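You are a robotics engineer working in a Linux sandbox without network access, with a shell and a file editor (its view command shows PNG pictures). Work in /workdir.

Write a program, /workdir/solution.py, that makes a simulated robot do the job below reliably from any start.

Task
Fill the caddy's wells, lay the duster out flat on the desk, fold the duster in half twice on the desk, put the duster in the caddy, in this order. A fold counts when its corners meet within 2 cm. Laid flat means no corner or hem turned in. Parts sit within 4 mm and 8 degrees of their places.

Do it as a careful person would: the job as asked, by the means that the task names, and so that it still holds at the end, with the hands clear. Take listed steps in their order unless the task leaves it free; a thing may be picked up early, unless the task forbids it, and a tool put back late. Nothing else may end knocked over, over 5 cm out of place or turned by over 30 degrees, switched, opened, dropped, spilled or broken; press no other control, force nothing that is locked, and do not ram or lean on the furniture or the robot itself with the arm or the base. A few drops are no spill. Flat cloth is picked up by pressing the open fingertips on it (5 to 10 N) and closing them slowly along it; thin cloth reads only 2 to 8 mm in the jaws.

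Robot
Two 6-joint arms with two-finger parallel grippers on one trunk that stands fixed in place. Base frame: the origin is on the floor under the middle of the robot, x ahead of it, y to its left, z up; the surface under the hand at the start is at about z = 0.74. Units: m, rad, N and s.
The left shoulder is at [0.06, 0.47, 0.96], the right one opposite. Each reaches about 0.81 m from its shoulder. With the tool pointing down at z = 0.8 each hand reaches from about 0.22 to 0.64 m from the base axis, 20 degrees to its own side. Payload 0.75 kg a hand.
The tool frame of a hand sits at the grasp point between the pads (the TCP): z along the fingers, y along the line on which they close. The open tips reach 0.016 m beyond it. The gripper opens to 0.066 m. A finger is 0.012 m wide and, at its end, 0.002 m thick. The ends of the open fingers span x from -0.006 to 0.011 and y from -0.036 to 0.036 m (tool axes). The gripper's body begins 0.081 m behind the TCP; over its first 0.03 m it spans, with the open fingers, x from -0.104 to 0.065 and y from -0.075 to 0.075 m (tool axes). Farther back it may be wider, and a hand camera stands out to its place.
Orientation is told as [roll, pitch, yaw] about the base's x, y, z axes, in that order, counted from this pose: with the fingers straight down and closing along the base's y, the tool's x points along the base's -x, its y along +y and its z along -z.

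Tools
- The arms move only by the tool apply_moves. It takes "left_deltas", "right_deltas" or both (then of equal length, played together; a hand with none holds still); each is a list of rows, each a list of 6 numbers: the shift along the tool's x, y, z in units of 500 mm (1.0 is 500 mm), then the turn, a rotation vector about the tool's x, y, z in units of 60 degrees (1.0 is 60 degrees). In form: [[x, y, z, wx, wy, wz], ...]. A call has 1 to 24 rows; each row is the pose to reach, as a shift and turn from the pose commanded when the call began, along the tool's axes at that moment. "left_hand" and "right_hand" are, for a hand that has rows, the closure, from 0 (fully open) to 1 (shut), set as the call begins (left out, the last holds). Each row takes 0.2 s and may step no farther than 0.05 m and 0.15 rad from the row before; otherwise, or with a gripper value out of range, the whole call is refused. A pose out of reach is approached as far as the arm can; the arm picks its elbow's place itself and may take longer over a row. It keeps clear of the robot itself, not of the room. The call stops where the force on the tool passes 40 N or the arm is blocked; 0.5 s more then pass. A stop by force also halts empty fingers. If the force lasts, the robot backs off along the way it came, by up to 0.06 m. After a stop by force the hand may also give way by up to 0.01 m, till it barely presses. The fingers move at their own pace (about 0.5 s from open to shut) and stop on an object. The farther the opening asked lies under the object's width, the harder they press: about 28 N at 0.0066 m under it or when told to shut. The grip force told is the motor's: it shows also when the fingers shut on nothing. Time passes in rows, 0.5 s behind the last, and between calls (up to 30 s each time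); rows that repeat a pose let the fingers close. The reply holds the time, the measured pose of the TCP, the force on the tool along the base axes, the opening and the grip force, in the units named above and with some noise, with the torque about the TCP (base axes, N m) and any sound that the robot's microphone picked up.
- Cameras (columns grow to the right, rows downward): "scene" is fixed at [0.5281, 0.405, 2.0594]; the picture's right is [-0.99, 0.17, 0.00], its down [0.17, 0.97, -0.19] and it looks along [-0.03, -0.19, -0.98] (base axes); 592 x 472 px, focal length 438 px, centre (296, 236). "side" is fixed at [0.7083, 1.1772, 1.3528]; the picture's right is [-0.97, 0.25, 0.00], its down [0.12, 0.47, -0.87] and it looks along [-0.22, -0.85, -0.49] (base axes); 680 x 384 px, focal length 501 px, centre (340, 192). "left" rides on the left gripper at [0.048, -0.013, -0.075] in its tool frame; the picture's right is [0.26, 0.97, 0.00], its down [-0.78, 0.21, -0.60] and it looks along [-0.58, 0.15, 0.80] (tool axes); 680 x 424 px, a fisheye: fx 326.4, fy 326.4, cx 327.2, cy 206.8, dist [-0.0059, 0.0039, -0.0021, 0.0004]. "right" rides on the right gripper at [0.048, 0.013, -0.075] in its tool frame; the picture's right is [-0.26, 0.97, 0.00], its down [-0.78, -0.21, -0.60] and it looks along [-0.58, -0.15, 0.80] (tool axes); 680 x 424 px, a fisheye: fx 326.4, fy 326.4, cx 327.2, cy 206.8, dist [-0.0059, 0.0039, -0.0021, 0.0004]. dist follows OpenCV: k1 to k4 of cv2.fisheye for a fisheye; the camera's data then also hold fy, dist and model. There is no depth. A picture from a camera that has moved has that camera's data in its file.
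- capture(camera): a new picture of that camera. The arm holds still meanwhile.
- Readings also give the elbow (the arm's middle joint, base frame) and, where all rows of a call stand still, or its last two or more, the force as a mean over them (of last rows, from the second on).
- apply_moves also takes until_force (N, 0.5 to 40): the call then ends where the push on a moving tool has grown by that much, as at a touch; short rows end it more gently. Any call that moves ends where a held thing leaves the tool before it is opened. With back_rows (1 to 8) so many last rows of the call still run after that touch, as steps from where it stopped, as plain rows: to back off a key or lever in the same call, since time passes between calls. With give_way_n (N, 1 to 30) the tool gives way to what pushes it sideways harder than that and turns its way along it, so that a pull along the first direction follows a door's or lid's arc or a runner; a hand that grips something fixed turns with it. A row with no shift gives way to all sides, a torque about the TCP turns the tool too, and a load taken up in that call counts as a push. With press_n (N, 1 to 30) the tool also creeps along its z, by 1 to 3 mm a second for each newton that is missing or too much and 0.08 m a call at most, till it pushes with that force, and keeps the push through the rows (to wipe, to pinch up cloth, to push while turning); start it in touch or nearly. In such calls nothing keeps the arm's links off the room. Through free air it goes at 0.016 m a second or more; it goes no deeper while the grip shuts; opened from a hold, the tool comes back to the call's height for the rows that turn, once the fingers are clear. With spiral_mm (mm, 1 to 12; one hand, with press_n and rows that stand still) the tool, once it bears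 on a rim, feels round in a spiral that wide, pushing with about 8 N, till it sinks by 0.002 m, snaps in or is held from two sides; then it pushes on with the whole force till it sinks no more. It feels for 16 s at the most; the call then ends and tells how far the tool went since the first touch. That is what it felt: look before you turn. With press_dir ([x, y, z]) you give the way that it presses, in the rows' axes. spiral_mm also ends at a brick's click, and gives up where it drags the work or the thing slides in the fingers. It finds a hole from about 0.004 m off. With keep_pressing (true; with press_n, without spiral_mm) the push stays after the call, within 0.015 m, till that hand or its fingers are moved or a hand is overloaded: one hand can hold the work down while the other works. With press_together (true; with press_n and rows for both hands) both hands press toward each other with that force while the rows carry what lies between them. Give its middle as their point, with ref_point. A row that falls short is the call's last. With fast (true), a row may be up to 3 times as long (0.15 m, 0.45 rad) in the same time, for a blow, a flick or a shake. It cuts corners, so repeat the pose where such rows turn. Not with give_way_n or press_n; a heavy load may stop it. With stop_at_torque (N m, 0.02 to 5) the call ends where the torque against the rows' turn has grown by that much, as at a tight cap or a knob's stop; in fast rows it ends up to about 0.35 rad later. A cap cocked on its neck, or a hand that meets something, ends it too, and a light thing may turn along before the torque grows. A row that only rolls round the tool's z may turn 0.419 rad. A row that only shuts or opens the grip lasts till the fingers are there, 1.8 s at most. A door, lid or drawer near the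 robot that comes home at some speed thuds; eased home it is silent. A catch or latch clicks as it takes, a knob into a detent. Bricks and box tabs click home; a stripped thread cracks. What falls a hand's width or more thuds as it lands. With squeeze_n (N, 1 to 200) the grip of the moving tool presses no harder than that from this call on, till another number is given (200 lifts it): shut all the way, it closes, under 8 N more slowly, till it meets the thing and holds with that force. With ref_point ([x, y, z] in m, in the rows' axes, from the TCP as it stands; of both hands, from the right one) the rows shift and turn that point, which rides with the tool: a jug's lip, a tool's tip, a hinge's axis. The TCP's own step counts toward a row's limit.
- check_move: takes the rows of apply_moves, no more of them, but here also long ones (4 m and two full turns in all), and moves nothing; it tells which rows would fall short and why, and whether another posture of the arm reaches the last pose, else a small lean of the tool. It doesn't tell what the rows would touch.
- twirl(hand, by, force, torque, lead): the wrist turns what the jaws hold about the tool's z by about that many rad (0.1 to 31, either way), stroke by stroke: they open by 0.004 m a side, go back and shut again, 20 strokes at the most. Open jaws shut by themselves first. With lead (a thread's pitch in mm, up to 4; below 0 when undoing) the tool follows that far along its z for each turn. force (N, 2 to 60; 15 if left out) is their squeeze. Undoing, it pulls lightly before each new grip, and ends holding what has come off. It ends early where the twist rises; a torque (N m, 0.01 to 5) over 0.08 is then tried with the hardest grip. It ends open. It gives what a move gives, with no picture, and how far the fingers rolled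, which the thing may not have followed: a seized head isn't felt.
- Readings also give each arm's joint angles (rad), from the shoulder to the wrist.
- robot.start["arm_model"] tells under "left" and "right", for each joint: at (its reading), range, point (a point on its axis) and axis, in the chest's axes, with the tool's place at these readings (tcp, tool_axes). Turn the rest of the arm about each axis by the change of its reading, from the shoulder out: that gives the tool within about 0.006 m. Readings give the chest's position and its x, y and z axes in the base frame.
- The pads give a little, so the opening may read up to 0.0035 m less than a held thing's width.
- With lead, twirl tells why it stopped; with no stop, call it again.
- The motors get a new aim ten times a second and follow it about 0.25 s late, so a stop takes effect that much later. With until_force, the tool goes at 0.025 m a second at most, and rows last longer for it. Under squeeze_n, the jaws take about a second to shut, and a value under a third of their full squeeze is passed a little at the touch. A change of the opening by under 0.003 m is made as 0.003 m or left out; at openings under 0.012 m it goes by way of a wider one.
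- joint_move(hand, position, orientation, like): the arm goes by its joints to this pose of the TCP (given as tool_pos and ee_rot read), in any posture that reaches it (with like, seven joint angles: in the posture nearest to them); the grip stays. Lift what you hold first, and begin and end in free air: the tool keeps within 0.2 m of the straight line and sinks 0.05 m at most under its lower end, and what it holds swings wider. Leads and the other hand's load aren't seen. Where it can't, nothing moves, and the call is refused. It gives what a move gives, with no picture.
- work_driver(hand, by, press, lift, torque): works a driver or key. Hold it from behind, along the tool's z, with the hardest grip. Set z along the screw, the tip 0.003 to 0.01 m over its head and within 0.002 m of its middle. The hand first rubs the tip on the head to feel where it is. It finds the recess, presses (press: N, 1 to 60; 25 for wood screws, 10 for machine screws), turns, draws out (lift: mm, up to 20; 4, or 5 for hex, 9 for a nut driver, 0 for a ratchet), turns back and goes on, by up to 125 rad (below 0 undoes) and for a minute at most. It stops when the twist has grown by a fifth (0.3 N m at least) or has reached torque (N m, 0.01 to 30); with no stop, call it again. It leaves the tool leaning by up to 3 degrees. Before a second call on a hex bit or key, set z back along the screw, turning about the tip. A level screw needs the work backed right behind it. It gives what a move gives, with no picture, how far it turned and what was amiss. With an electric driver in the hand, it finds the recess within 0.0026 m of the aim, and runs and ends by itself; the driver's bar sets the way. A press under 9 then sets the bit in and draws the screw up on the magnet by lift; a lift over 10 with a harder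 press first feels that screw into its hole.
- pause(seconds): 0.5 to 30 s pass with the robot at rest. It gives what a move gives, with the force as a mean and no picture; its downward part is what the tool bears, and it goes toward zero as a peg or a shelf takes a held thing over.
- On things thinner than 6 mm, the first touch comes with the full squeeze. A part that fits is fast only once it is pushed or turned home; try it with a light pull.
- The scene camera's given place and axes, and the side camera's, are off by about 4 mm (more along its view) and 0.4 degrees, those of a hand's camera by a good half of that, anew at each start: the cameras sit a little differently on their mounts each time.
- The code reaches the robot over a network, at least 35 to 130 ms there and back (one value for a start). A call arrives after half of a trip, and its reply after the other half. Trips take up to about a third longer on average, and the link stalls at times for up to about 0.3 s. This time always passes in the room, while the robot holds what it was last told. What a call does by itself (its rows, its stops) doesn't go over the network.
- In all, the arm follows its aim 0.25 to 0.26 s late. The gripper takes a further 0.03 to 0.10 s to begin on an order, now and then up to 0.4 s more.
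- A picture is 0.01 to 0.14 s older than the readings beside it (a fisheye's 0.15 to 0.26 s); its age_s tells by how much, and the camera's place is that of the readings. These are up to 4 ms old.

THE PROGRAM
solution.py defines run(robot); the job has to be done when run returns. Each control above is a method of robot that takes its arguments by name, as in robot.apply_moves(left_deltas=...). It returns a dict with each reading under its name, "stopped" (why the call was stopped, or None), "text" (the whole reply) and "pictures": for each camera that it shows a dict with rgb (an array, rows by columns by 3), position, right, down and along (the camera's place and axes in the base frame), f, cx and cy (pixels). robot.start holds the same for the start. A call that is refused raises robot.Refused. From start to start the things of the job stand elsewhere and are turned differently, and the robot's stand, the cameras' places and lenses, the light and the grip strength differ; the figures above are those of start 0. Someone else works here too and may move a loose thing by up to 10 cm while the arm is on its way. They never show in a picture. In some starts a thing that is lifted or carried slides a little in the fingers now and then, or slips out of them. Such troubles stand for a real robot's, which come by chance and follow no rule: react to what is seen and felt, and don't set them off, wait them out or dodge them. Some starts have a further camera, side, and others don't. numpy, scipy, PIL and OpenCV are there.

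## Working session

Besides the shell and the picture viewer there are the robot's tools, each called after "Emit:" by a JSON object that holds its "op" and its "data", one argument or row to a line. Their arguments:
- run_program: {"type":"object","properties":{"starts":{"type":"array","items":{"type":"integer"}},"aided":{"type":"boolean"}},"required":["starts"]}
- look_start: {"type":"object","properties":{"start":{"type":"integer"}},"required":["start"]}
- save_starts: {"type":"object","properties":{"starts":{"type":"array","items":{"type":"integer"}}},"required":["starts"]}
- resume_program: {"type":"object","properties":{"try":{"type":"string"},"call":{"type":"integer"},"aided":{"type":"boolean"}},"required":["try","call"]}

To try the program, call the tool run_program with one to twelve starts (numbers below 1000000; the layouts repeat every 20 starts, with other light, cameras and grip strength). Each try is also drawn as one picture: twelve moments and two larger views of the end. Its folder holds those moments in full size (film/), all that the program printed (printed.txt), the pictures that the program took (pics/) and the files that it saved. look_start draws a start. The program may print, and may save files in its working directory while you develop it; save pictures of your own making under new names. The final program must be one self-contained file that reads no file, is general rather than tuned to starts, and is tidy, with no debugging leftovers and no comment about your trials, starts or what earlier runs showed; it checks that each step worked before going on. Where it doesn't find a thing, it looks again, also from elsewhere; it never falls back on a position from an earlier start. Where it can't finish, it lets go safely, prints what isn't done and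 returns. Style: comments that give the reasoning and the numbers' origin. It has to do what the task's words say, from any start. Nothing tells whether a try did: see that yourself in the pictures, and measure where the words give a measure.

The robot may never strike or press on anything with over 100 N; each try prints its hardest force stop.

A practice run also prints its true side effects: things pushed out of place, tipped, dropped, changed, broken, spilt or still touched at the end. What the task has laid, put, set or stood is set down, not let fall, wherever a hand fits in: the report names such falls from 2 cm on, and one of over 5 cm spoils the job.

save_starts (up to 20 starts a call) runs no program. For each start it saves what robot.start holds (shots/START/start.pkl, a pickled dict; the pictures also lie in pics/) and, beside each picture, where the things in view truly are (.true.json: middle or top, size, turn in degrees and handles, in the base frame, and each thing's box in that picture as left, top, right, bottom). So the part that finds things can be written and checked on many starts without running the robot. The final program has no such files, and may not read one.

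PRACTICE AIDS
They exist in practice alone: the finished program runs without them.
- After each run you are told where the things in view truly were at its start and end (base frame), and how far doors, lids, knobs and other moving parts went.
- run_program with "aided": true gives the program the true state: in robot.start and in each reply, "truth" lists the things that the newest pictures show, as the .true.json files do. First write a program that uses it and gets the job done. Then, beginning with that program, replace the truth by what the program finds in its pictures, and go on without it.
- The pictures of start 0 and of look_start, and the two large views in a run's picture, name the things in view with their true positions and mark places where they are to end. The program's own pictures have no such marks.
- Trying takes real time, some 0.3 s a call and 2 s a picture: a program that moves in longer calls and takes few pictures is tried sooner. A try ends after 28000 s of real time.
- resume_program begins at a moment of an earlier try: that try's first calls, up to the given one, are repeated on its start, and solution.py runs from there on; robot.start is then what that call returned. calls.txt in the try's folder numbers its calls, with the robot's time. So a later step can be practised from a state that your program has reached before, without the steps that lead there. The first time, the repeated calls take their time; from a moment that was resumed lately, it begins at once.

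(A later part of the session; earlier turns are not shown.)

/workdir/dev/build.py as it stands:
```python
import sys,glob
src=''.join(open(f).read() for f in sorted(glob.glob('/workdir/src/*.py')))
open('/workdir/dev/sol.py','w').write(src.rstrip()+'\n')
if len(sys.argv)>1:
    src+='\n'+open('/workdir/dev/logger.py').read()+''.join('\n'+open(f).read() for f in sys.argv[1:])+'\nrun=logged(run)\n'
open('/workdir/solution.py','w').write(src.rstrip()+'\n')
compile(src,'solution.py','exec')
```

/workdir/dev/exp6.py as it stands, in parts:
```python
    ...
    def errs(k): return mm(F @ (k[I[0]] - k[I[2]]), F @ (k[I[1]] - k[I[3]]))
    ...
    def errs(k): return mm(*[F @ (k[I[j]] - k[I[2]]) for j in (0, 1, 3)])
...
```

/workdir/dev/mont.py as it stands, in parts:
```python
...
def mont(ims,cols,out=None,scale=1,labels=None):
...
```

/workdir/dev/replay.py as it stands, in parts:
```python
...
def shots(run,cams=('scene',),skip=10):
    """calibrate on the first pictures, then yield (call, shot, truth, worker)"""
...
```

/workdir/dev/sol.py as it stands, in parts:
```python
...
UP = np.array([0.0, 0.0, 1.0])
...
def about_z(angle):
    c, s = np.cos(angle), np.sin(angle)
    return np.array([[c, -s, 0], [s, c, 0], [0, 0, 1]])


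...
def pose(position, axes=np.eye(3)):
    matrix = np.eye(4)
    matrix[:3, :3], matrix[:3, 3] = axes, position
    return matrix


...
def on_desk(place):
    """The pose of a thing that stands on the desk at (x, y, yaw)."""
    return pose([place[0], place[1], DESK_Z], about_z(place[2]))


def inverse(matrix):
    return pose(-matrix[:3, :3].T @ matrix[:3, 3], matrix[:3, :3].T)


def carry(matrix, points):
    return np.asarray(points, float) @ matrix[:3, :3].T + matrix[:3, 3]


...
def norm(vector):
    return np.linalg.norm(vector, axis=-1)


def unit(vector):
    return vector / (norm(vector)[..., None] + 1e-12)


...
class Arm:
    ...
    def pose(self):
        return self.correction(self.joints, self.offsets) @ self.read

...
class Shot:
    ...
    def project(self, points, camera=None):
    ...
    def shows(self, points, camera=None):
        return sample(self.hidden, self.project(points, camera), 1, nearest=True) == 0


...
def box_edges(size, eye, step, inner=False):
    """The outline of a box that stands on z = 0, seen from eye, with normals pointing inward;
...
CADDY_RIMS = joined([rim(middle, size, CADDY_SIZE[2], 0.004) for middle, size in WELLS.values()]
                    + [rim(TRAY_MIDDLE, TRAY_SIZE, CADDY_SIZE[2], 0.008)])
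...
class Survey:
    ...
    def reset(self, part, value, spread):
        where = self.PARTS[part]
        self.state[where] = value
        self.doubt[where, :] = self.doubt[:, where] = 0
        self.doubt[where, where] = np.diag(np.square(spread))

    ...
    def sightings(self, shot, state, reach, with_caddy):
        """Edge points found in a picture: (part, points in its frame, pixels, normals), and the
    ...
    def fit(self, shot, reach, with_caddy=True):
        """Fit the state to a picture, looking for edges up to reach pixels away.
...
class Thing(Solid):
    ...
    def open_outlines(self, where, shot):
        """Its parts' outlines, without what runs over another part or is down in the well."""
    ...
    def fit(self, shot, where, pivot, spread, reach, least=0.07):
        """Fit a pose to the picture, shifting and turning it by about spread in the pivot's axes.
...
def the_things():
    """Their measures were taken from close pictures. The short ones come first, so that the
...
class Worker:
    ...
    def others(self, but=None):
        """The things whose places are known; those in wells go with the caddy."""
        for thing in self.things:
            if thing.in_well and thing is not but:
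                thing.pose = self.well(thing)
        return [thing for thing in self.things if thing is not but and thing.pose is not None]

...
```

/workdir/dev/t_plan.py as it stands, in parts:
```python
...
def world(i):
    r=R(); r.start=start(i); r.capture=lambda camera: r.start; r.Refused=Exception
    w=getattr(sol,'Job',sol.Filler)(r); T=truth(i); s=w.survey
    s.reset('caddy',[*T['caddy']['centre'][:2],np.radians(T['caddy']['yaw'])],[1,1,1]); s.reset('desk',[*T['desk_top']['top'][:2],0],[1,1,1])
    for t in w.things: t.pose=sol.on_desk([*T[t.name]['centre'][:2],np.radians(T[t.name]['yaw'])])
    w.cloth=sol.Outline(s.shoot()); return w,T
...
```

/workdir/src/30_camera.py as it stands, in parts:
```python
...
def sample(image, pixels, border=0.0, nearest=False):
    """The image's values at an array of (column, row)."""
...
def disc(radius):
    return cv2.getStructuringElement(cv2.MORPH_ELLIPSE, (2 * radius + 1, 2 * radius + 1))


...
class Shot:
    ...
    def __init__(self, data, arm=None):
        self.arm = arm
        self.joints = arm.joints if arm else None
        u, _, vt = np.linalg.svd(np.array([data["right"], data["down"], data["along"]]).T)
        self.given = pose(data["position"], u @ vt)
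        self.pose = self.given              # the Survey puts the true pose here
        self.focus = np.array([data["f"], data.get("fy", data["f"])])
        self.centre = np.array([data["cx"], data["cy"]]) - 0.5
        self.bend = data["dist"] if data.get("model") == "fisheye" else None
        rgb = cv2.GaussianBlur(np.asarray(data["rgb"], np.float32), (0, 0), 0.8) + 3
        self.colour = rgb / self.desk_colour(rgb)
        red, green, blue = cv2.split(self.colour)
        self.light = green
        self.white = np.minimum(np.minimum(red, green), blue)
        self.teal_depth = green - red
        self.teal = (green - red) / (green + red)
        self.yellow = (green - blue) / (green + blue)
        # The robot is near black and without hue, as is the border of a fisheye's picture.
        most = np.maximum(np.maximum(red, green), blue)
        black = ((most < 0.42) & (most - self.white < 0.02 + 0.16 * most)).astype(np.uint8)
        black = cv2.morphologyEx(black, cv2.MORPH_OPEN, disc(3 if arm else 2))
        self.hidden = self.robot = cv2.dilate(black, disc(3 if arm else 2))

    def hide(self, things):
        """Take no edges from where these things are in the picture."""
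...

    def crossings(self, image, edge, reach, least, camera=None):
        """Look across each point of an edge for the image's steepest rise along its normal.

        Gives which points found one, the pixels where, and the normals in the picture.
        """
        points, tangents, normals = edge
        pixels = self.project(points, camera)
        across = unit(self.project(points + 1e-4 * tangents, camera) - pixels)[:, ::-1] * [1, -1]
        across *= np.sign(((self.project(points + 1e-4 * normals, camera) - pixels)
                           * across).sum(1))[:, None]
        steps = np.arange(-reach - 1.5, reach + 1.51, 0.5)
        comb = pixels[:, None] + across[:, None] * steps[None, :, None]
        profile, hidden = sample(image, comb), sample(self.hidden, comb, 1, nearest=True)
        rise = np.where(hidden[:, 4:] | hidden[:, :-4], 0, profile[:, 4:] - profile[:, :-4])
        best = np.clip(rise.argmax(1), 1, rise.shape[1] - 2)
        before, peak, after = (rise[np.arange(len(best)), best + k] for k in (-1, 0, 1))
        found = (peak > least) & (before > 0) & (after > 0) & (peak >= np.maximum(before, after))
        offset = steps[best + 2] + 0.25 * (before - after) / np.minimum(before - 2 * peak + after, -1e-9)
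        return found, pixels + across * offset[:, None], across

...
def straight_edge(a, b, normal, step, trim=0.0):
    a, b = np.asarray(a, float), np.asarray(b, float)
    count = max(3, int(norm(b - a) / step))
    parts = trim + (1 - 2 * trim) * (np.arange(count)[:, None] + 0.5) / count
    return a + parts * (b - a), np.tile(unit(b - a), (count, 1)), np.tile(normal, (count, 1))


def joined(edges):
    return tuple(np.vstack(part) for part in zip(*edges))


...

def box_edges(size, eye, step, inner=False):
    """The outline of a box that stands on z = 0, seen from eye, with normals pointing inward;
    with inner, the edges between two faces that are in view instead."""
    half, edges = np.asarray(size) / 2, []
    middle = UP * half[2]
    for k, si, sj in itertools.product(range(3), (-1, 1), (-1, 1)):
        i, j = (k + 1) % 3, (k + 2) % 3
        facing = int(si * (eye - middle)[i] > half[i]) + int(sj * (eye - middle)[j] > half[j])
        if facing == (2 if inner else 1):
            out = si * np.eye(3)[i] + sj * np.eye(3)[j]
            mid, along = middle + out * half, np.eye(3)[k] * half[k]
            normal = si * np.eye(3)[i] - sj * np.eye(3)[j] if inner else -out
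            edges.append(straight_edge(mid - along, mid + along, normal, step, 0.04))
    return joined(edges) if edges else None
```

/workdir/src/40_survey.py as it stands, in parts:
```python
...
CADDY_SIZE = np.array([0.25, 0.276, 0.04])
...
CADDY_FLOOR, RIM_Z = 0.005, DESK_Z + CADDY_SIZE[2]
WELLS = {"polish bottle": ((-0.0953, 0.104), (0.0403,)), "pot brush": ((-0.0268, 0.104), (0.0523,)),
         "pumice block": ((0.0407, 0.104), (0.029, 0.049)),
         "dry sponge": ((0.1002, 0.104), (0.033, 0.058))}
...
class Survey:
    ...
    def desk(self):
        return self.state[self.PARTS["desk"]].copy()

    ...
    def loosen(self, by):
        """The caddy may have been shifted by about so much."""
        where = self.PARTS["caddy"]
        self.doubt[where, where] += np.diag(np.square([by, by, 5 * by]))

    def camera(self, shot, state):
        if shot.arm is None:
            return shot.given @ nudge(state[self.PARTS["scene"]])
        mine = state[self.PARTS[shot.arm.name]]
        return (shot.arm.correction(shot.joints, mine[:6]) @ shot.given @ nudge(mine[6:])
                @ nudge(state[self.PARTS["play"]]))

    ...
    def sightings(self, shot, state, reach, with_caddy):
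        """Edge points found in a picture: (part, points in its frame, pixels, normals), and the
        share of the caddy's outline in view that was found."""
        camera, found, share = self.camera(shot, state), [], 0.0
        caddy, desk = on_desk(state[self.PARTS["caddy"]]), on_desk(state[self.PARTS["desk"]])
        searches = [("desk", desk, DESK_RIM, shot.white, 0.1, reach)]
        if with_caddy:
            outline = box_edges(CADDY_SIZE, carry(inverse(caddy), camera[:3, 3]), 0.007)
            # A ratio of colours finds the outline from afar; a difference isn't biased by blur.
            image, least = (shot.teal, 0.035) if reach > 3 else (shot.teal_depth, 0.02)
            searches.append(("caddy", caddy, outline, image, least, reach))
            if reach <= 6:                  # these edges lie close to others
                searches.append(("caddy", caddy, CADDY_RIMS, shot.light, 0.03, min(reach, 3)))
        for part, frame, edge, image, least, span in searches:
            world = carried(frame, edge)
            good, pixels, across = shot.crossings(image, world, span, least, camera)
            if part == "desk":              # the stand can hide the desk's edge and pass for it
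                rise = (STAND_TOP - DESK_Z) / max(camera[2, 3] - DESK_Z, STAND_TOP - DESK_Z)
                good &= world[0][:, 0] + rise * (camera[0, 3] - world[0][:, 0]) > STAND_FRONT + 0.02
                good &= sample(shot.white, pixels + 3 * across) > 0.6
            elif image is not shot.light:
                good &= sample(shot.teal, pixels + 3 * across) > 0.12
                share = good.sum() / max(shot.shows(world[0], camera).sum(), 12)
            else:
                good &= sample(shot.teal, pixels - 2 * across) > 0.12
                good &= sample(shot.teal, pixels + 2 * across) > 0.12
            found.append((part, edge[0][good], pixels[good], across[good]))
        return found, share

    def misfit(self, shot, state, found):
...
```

View /workdir/dev/a.png

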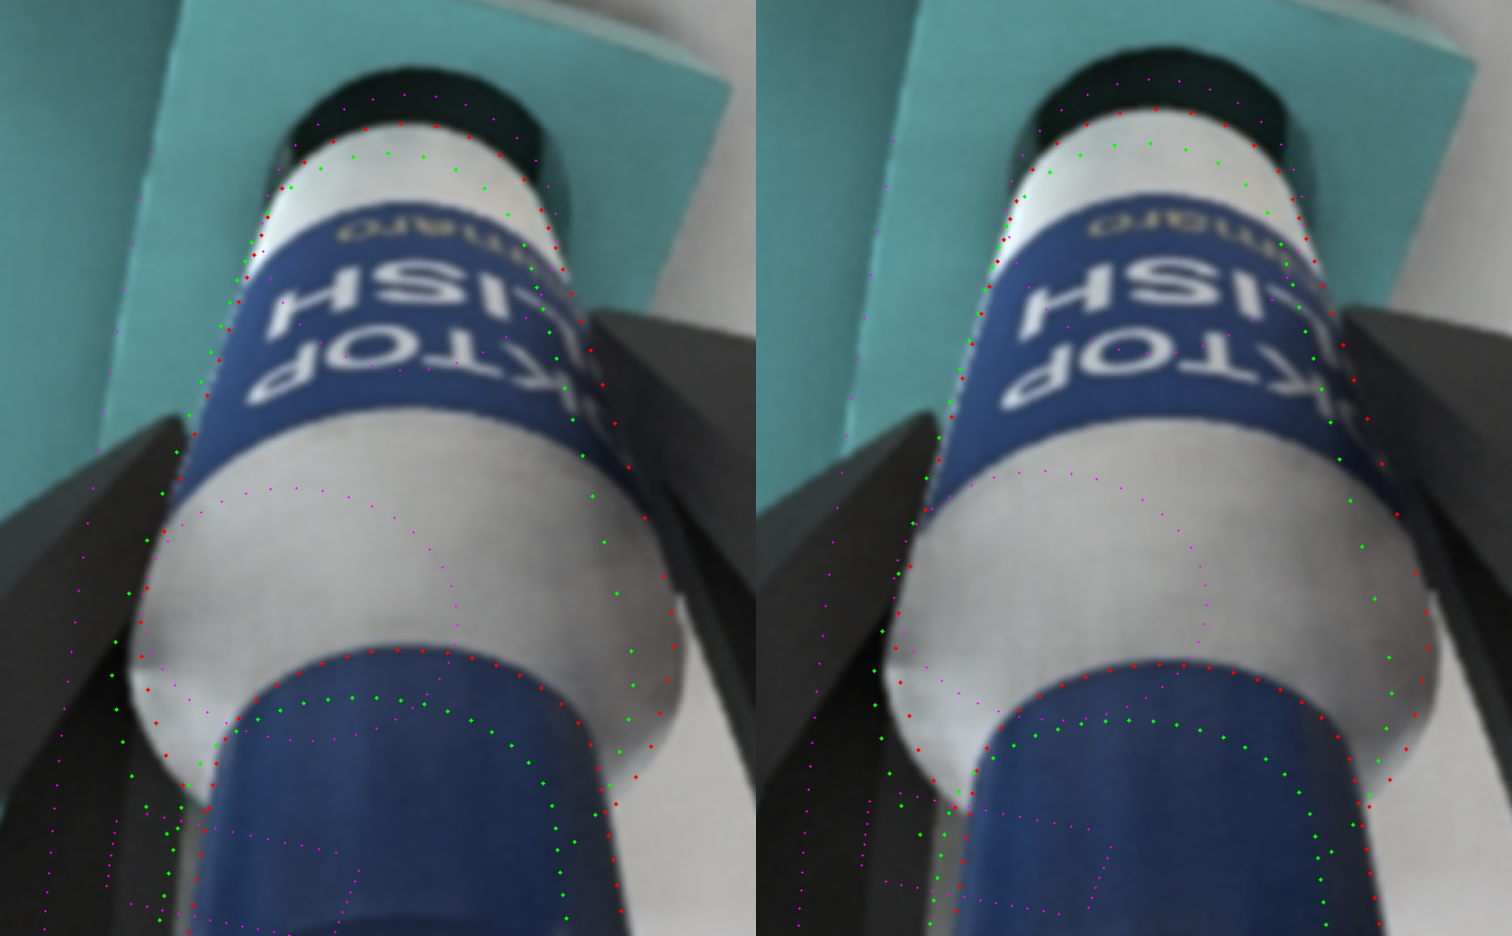

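```bash
cd /workdir/dev && cat > t_ins3.py <<'E'
from replay import *; import cv2; from mont import mont
run,name=sys.argv[1],sys.argv[2]; calls=list(map(int,sys.argv[3:]))
t={t.name:t for t in sol.the_things()}[name]; ims=[]
for i,shot,T,w in shots(run,('right',)):
    if i not in calls: continue
    c=T['caddy']; w.survey.reset('caddy',[*c['centre'][:2],np.radians(c['yaw'])],[.01,.01,.05]); print(w.survey.fit(shot,20))
    cw=sol.on_desk(w.survey.caddy); print(w.survey.caddy,c)
    k=2
    im=np.clip(shot.colour*190,0,255).astype(np.uint8)[...,::-1].copy(); im[shot.hidden>0,2]=90
    im=cv2.resize(im,None,fx=k,fy=k,interpolation=cv2.INTER_CUBIC)
    for p in shot.project(sol.carry(cw,np.vstack([sol.CADDY_RIMS[0],sol.box_edges(sol.CADDY_SIZE,sol.carry(sol.inverse(cw),shot.pose[:3,3]),.007)[0]]))): cv2.circle(im,tuple(((p+.5)*k).round().astype(int).tolist()),1,(255,0,255),-1)
    for part,pts,px,ac in w.survey.sightings(shot,w.survey.state,3,True)[0]:
        for p in px: cv2.circle(im,tuple(((p+.5)*k).round().astype(int).tolist()),2,(0,255,255),-1)
    ims.append(im)
mont(ims,1,'/workdir/dev/a.png',1)
E
python3 t_ins3.py 012_start5 'polish bottle' 174
```

```text
True
[ 0.52  -0.348 -0.009] {'name': 'caddy', 'centre': [0.513, -0.349, 0.76], 'size': [0.25, 0.276, 0.04], 'yaw': -1.0, 'tilt': 0, 'foot_top_z': [0.74, 0.78]}
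```

View /workdir/dev/a.png

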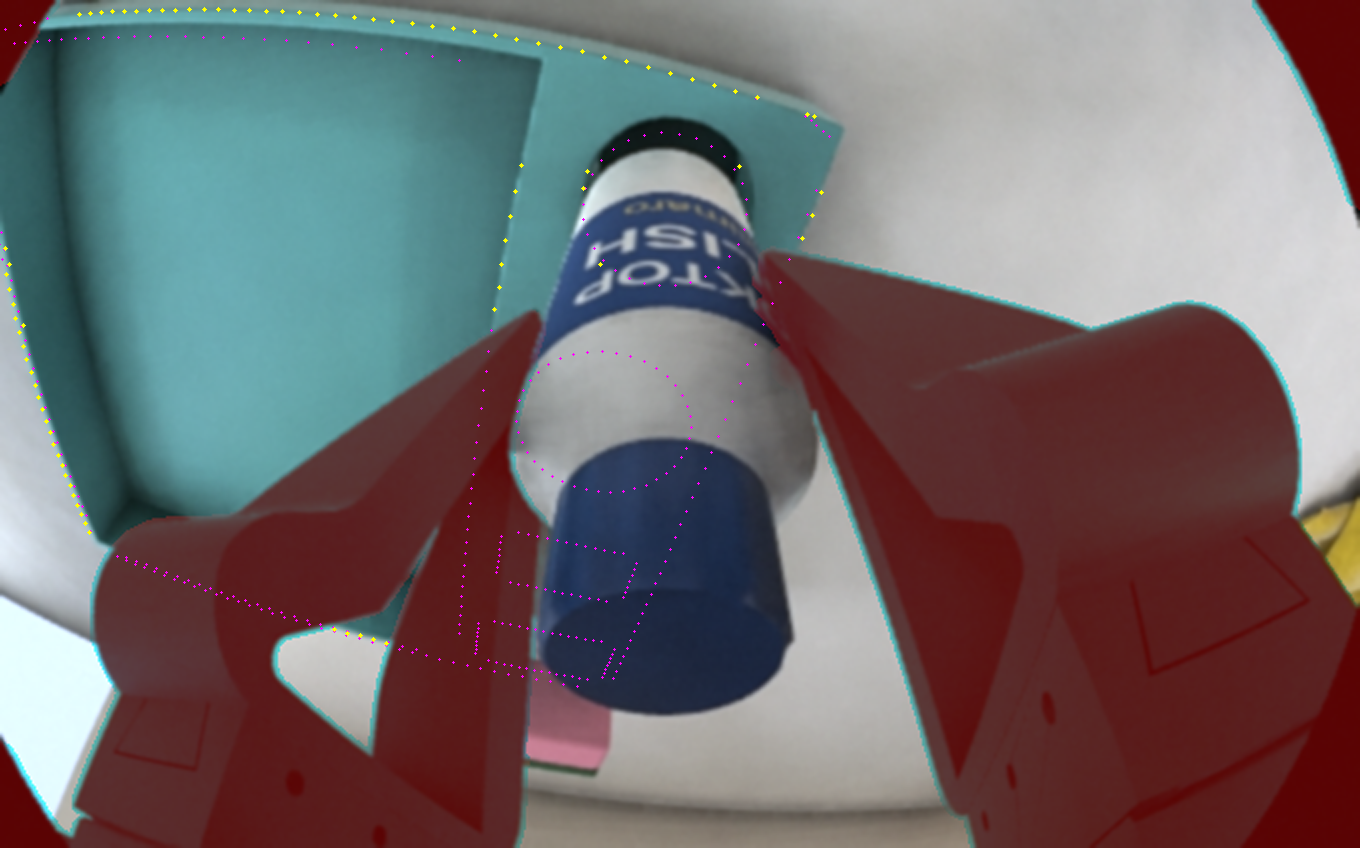

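```bash
cd /workdir && python3 - <<'E'
import re
p='src/30_camera.py'; s=open(p).read()
s=s.replace('''    def crossings(self, image, edge, reach, least, camera=None):
        """Look across each point of an edge for the image's steepest rise along its normal.
''','''    def crossings(self, image, edge, reach, least, camera=None):
        """Look across each point of an edge for the image's steepest rise along its normal.
        Where the image is NaN, nothing counts.
''')
s=s.replace("rise = np.where(hidden[:, 4:] | hidden[:, :-4], 0, profile[:, 4:] - profile[:, :-4])","rise = np.where(hidden[:, 4:] | hidden[:, :-4], 0, np.nan_to_num(profile[:, 4:] - profile[:, :-4]))")
old=s[s.index('def box_edges'):]
new='''def box_outline(size, eye, step, least_slant):
    """The outline of a box that stands on z = 0, seen from eye, with normals pointing inward.
    Edges of a face that is seen at less than a slant are left out: it mirrors the desk."""
    half, edges = np.asarray(size) / 2, []
    middle = UP * half[2]
    for k, si, sj in itertools.product(range(3), (-1, 1), (-1, 1)):
        i, j = (k + 1) % 3, (k + 2) % 3
        out = si * np.eye(3)[i] + sj * np.eye(3)[j]
        mid, along = middle + out * half, np.eye(3)[k] * half[k]
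        slants = (unit((eye - mid) * np.abs(out)) * out)[[i, j]]
        if slants.min() <= 0 and slants.max() > least_slant:
            edges.append(straight_edge(mid - along, mid + along, -out, step, 0.04))
    return joined(edges)


'''
s=s.replace(old,new); open(p,'w').write(s)
p='src/40_survey.py'; s=open(p).read()
s=s.replace('''            outline = box_edges(CADDY_SIZE, carry(inverse(caddy), camera[:3, 3]), 0.007)
''','''            outline = box_outline(CADDY_SIZE, carry(inverse(caddy), camera[:3, 3]), 0.007,
                                  0.3 if shot.arm else 0)
''')
s=s.replace('''            if reach <= 6:                  # these edges lie close to others
                searches.append(("caddy", caddy, CADDY_RIMS, shot.light, 0.03, min(reach, 3)))
''','''            # The rims lie about 10 mm from other edges; a wider search would mistake them.
            apart = 0.01 * shot.focus[0] / (camera[2, 3] - RIM_Z)
            if reach <= max(apart, 6):
                searches.append(("caddy", caddy, CADDY_RIMS, shot.teal_light, 0.03, min(reach, apart)))
''')
s=s.replace('''            elif image is not shot.light:
''','''            elif edge is not CADDY_RIMS:
''')
s=s.replace('''            else:
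                good &= sample(shot.teal, pixels - 2 * across) > 0.12
                good &= sample(shot.teal, pixels + 2 * across) > 0.12
''','')
open(p,'w').write(s)
p='src/30_camera.py'; s=open(p).read()
s=s.replace('''        self.yellow = (green - blue) / (green + blue)
''','''        self.yellow = (green - blue) / (green + blue)
        self.teal_light = np.where(cv2.erode(self.teal, disc(1)) > 0.12, green, np.nan).astype(np.float32)
''')
open(p,'w').write(s)
E
grep -n box_edges -r src; python3 dev/build.py; cd dev; cat > t_ins4.py <<'E'
# estimated minus true (foot - well) for held things just over their wells
from replay import *
for run in sys.argv[1:]:
    things={t.name:t for t in sol.the_things()}; errs={}; last=None
    for i,shot,T,w in shots(run,('right',)):
        c=T['caddy']; ct=sol.on_desk([*c['centre'][:2],np.radians(c['yaw'])]); w.things=list(things.values())
        over=[]
        for t in things.values():
            rel=sol.carry(sol.inverse(ct),T[t.name]['centre'])-[*sol.WELLS[t.name][0],.005+t.size[2]/2]
            t.in_well=sol.norm(rel)<.005; t.pose=None
            if sol.norm(rel[:2])<.012 and .03<rel[2]<.06: over.append((t,rel))
        if not over: continue
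        t,rel=over[0]
        if last!=t.name: w.survey.reset('caddy',[*c['centre'][:2],np.radians(c['yaw'])],[.005,.005,.03])
        last=t.name; w.survey.loosen(.001); shot.hide(w.others())
        ok=any(w.survey.fit(shot,r) for r in (12,30)); cw=sol.on_desk(w.survey.caddy)
        where=cw@sol.inverse(ct)@sol.pose(np.array(T[t.name]['centre'])-sol.UP*t.size[2]/2,sol.about_z(np.radians(T[t.name]['yaw'])))
        hand=w.survey.hand(shot)
        if t.name=='dry sponge': t.squash=1+np.abs((sol.inverse(where)@hand)[:3,1]).round()*(w.right.width/.03-1)
        got,share=t.fit(shot,where,hand,(0.004, 0.002, 0.004, 0.015, 0.05, 0.02),20,.18)
        m=sol.UP*t.size[2]/2
        errs.setdefault(t.name[:5],[]).append(np.r_[(sol.carry(got,m)-sol.carry(where,m))*1000,share,ok,shot.share])
    print(run,*['%s n%d %s sd%.1f'%(k,len(v),np.mean(v,0).round(1),np.std(v,0)[:2].max()) for k,v in errs.items()],sep='\n   ')
E
time python3 t_ins4.py 012_start5 012_start15 012_start16 012_start18 012_start22 012_start32 012_start37 012_start44
```

```text
012_start5
   pumic n3 [-0.1  1.8 -1.   1.   1.   0.8] sd0.5
   pot b n2 [-0.7  0.6  1.2  0.8  1.   0.7] sd0.2
   dry s n5 [-0.3  0.3 -0.5  0.9  1.   0.8] sd0.9
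   polis n75 [ 0.3  1.1 -0.1  0.9  0.3  0.5] sd1.0
012_start15
   pumic n3 [ 1.7  1.4 -3.2  1.   1.   1. ] sd0.2
   pot b n2 [-0.6  0.7  1.8  0.8  1.   1. ] sd0.8
   polis n39 [0.2 0.6 0.1 0.8 0.6 0.6] sd1.8
   dry s n2 [ 1.   0.3 -1.5  0.4  1.   0.8] sd0.5
012_start16
   pumic n21 [ 0.8  1.8 -1.4  1.   1.   1. ] sd0.6
   pot b n4 [-2.   0.5  2.9  1.   1.   1. ] sd0.2
   dry s n4 [-4.2 12.5 -3.1  0.6  1.   0.8] sd0.3
   polis n3 [-0.9  1.2  0.   0.9  1.   1. ] sd0.3
012_start18
   pot b n3 [-2.3 -1.7  2.8  1.   1.   1. ] sd0.2
   dry s n2 [ 4.4  2.4 -0.8  0.5  1.   0.8] sd4.5
   polis n5 [-0.2 -1.   0.5  0.9  1.   0.9] sd0.3
012_start22
   pumic n3 [-1.4 -0.1 -0.3  1.   1.   1. ] sd0.4
   pot b n2 [-2.8 -2.8  1.8  0.9  0.5  0.6] sd2.2
   dry s n5 [-2.7 -0.7 -0.3  0.8  1.   0.7] sd0.3
   polis n2 [ 0.4  0.2 -1.4  0.8  1.   0.9] sd0.3
012_start32
   pumic n5 [-1.4  1.5 -1.8  1.   1.   1. ] sd0.6
   pot b n3 [-2.2  0.4  2.8  0.9  1.   0.9] sd0.3
   dry s n2 [-4.7 -5.3 -2.5  0.4  1.   0.6] sd2.2
   polis n3 [-0.3 -1.8  0.2  0.8  1.   0.6] sd1.3
012_start37
   pumic n2 [ 0.3  1.9 -1.9  1.   1.   0.8] sd0.2
   pot b n4 [-2.5  1.   2.6  1.   1.   1. ] sd0.3
   dry s n6 [ 1.1  1.9 -1.5  0.3  1.   0.8] sd0.3
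   polis n3 [-1.5  1.2  0.6  0.9  1.   1. ] sd0.2
012_start44
   pumic n4 [ 1.5  1.4 -2.5  1.   1.   1. ] sd0.2
   pot b n5 [-2.1  0.1  2.8  0.9  1.   0.9] sd0.3
   dry s n5 [ 0.3  5.3 -3.2  0.5  1.   0.8] sd7.2
   polis n6 [-0.7  0.4 -0.1  0.9  1.   0.9] sd0.3
real	0m17.786s
user	0m17.637s
sys	0m0.332s
```

```bash
cd /workdir && python3 - <<'E'
p='src/40_survey.py'; s=open(p).read()
s=s.replace('''        share of the caddy's outline in view that was found."""
        camera, found, share = self.camera(shot, state), [], 0.0
''','''        share of the caddy's edges in view that was found."""
        camera, found, tally = self.camera(shot, state), [], np.zeros(2)
''')
s=s.replace('''            elif edge is not CADDY_RIMS:
                good &= sample(shot.teal, pixels + 3 * across) > 0.12
                share = good.sum() / max(shot.shows(world[0], camera).sum(), 12)
''','''            else:
                good &= sample(shot.teal, pixels + 3 * across) > 0.12 if edge is outline else True
                tally += [good.sum(), shot.shows(world[0], camera).sum()] if edge is outline or shot.arm else 0
''')
s=s.replace("        return found, share\n","        return found, tally[0] / max(tally[1], 12)\n")
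open(p,'w').write(s)
E
python3 dev/build.py; cd dev; python3 - <<'E'
s=open('t_ins4.py').read()
s=s.replace("for run in sys.argv[1:]:","import cv2; from mont import mont\nims={}\nfor run in sys.argv[1:]:")
s=s.replace("last=t.name; w.survey.loosen(.001); shot.hide(w.others())","last=t.name; w.survey.loosen(.001); t.pose=sol.on_desk(w.survey.caddy)@sol.inverse(ct)@sol.pose(np.array(T[t.name]['centre'])-sol.UP*t.size[2]/2,sol.about_z(np.radians(T[t.name]['yaw']))); shot.hide(w.others())")
s=s.replace("        hand=w.survey.hand(shot)\n","        hand=w.survey.hand(shot); shot.hide(w.others(t))\n")
s=s.replace("        m=sol.UP*t.size[2]/2\n","""        m=sol.UP*0
        im=cv2.resize(np.clip(shot.colour*190,0,255).astype(np.uint8)[...,::-1],None,fx=2,fy=2,interpolation=cv2.INTER_CUBIC)
        for ww,col in((where,(0,255,0)),(got,(0,0,255))):
            for e in t.open_outlines(ww,shot):
                for p in shot.project(e[0]): cv2.circle(im,tuple(((p+.5)*2).round().astype(int).tolist()),1,col,-1)
        ims[t.name,run]=im[40:640,440:880]
""")
s+="\nimport os\nif os.environ.get('V'): mont([v for k,v in ims.items() if k[0].startswith(os.environ['V'])],4,'a.png',1)\n"
open('t_ins4.py','w').write(s)
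E
V=dry python3 t_ins4.py 012_start5 012_start15 012_start16 012_start18 012_start22 012_start32 012_start37 012_start44
```

```text
012_start5
   pumic n3 [-0.3  1.3 -1.   1.   1.   0.9] sd0.5
   pot b n2 [-1.1  0.4  1.1  0.8  1.   0.8] sd0.4
   dry s n5 [-0.3  0.3 -0.5  0.9  1.   0.8] sd1.3
   polis n75 [-0.7  0.7 -0.3  0.9  1.   0.7] sd0.6
012_start15
   pumic n3 [ 1.2  1.4 -2.5  1.   1.   0.7] sd0.4
   pot b n2 [-0.7  1.1  1.9  0.8  1.   0.8] sd1.1
   polis n39 [0.1 0.6 0.1 0.8 1.  0.7] sd2.6
   dry s n2 [ 0.3  5.4 -3.3  0.5  1.   0.9] sd4.5
012_start16
   pumic n21 [ 0.3  2.  -1.4  1.   1.   0.9] sd0.7
   pot b n4 [-2.1  0.6  2.9  1.   1.   0.8] sd0.4
   dry s n4 [-3.1  9.1 -2.2  0.4  1.   0.9] sd5.3
   polis n3 [-1.3  1.2 -0.   0.9  1.   0.6] sd0.5
012_start18
   pot b n3 [-2.3 -1.7  2.8  1.   1.   0.8] sd0.6
   dry s n2 [-9.4 -2.8 -4.6  0.6  1.   0.8] sd0.4
   polis n5 [-0.3 -0.9  0.6  0.9  1.   0.6] sd0.4
012_start22
   pumic n3 [-1.5 -0.3 -0.4  1.   1.   0.9] sd0.6
   pot b n2 [-1.1 -0.2  1.6  0.9  1.   0.7] sd0.2
   dry s n5 [-2.3 -0.7 -0.5  0.8  1.   0.7] sd0.7
   polis n2 [ 0.3  0.3 -1.5  0.8  1.   0.9] sd0.6
012_start32
   pumic n5 [-1.8  1.6 -1.8  1.   1.   0.8] sd0.7
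   pot b n3 [-2.2  0.7  2.6  0.9  1.   0.7] sd0.5
   dry s n2 [ 1.8 -7.5 -0.2  0.3  0.5  0.5] sd3.7
   polis n3 [-1.3 -0.6  0.4  0.8  0.3  0.5] sd0.4
012_start37
   pumic n2 [-0.2  1.9 -1.5  1.   1.   0.7] sd0.3
   pot b n4 [-2.7  1.1  2.7  1.   1.   0.7] sd0.2
   dry s n6 [ 3.1  1.8 -1.3  0.4  1.   0.9] sd3.3
   polis n3 [-1.7  1.2  0.6  0.9  1.   0.6] sd0.5
012_start44
   pumic n4 [ 1.2  1.3 -2.1  1.   1.   0.8] sd0.4
   pot b n5 [-2.1  0.3  2.8  0.9  1.   0.8] sd0.7
   dry s n5 [-0.9  5.  -2.6  0.5  1.   0.9] sd6.8
   polis n6 [-0.8  0.1  0.1  0.9  1.   0.7] sd0.3
```

View /workdir/dev/a.png

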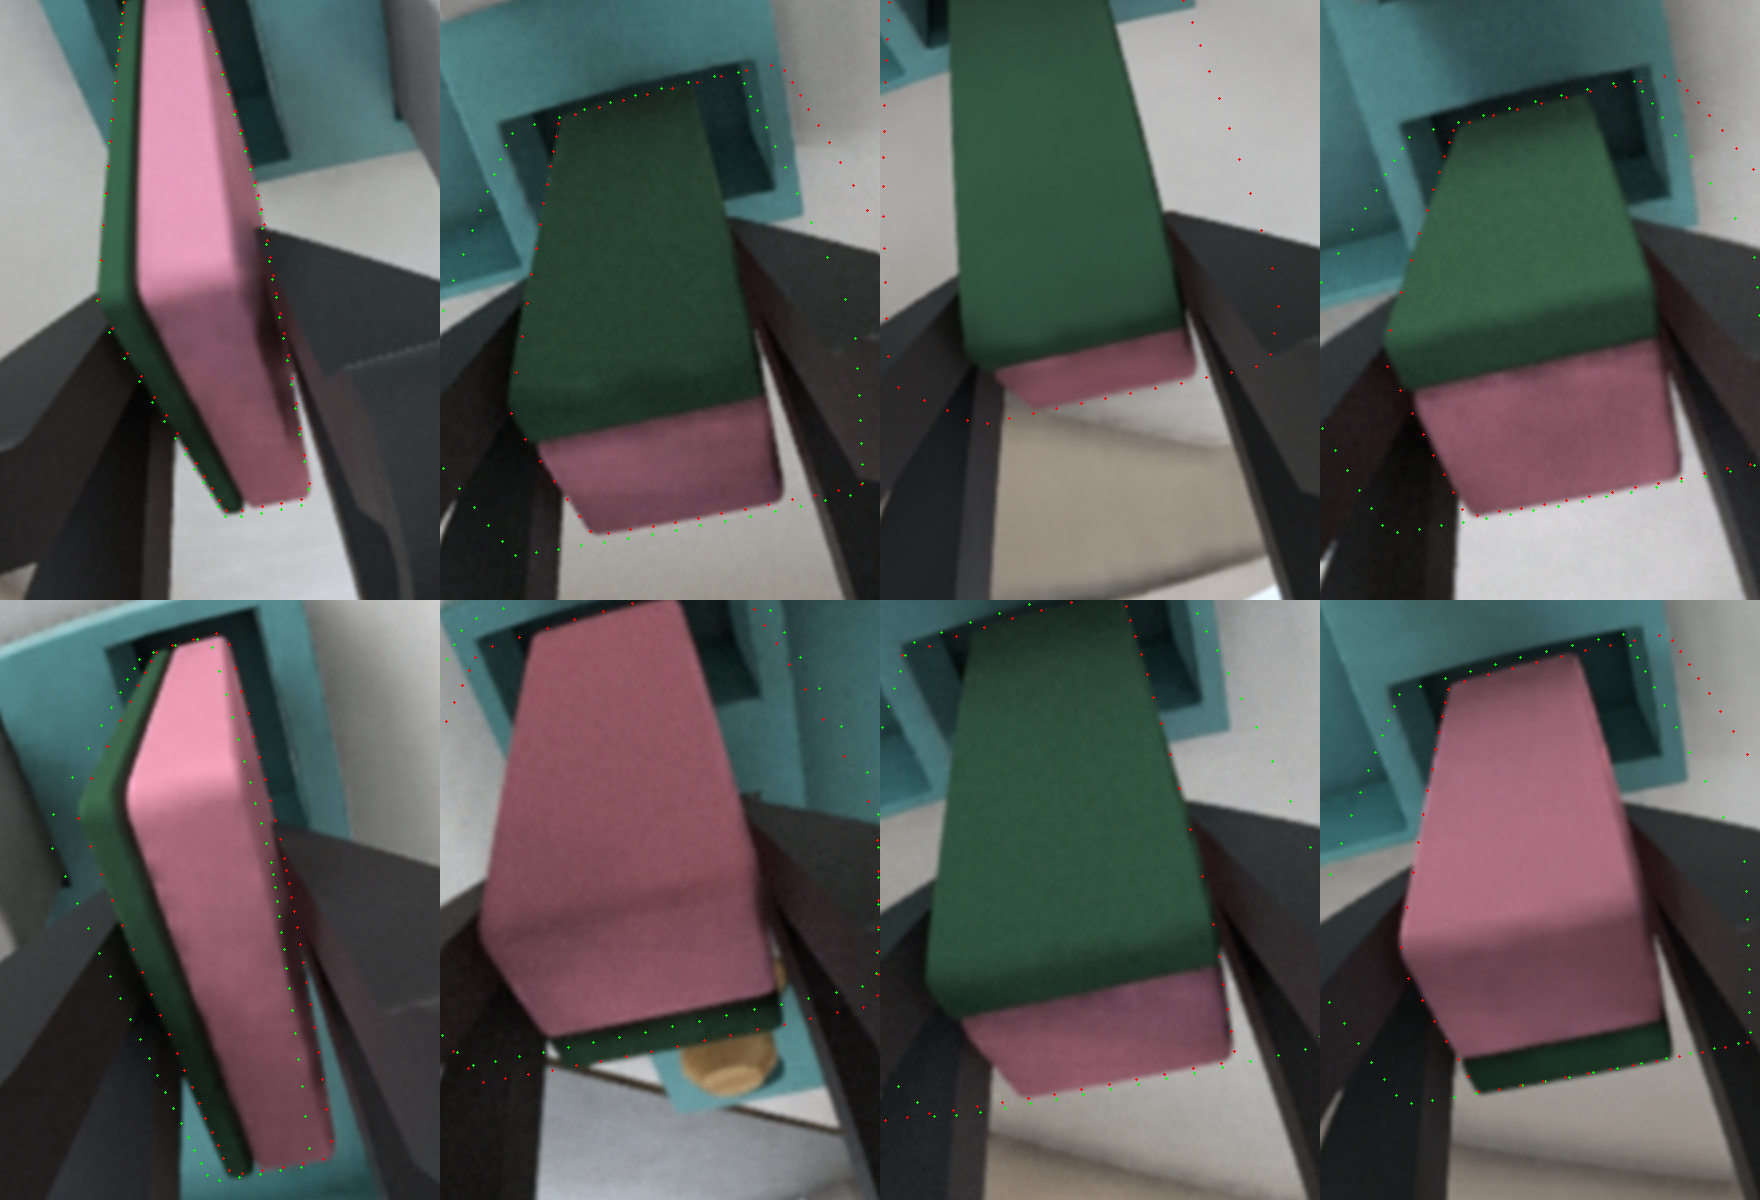

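```bash
cd /workdir/dev; sed -i 's|w.right.width/.03-1)|w.right.width/t.size-1)|; s|ims\[t.name,run\]=im\[40:640,440:880\]|ims[t.name,run]=im[100:700,440:880]|' t_ins4.py; V=p python3 t_ins4.py 012_start16 012_start37 012_start44 012_start32 | grep dry
```

```text
   dry s n4 [ 0.3  0.6 -0.4  1.   1.   0.9] sd0.5
   dry s n6 [ 0.2  3.1 -1.3  0.9  1.   0.9] sd0.7
   dry s n5 [ 0.2  2.1 -0.7  0.8  1.   0.9] sd0.6
   dry s n2 [ 6.1 -2.8 -0.8  0.8  0.5  0.5] sd1.9
```

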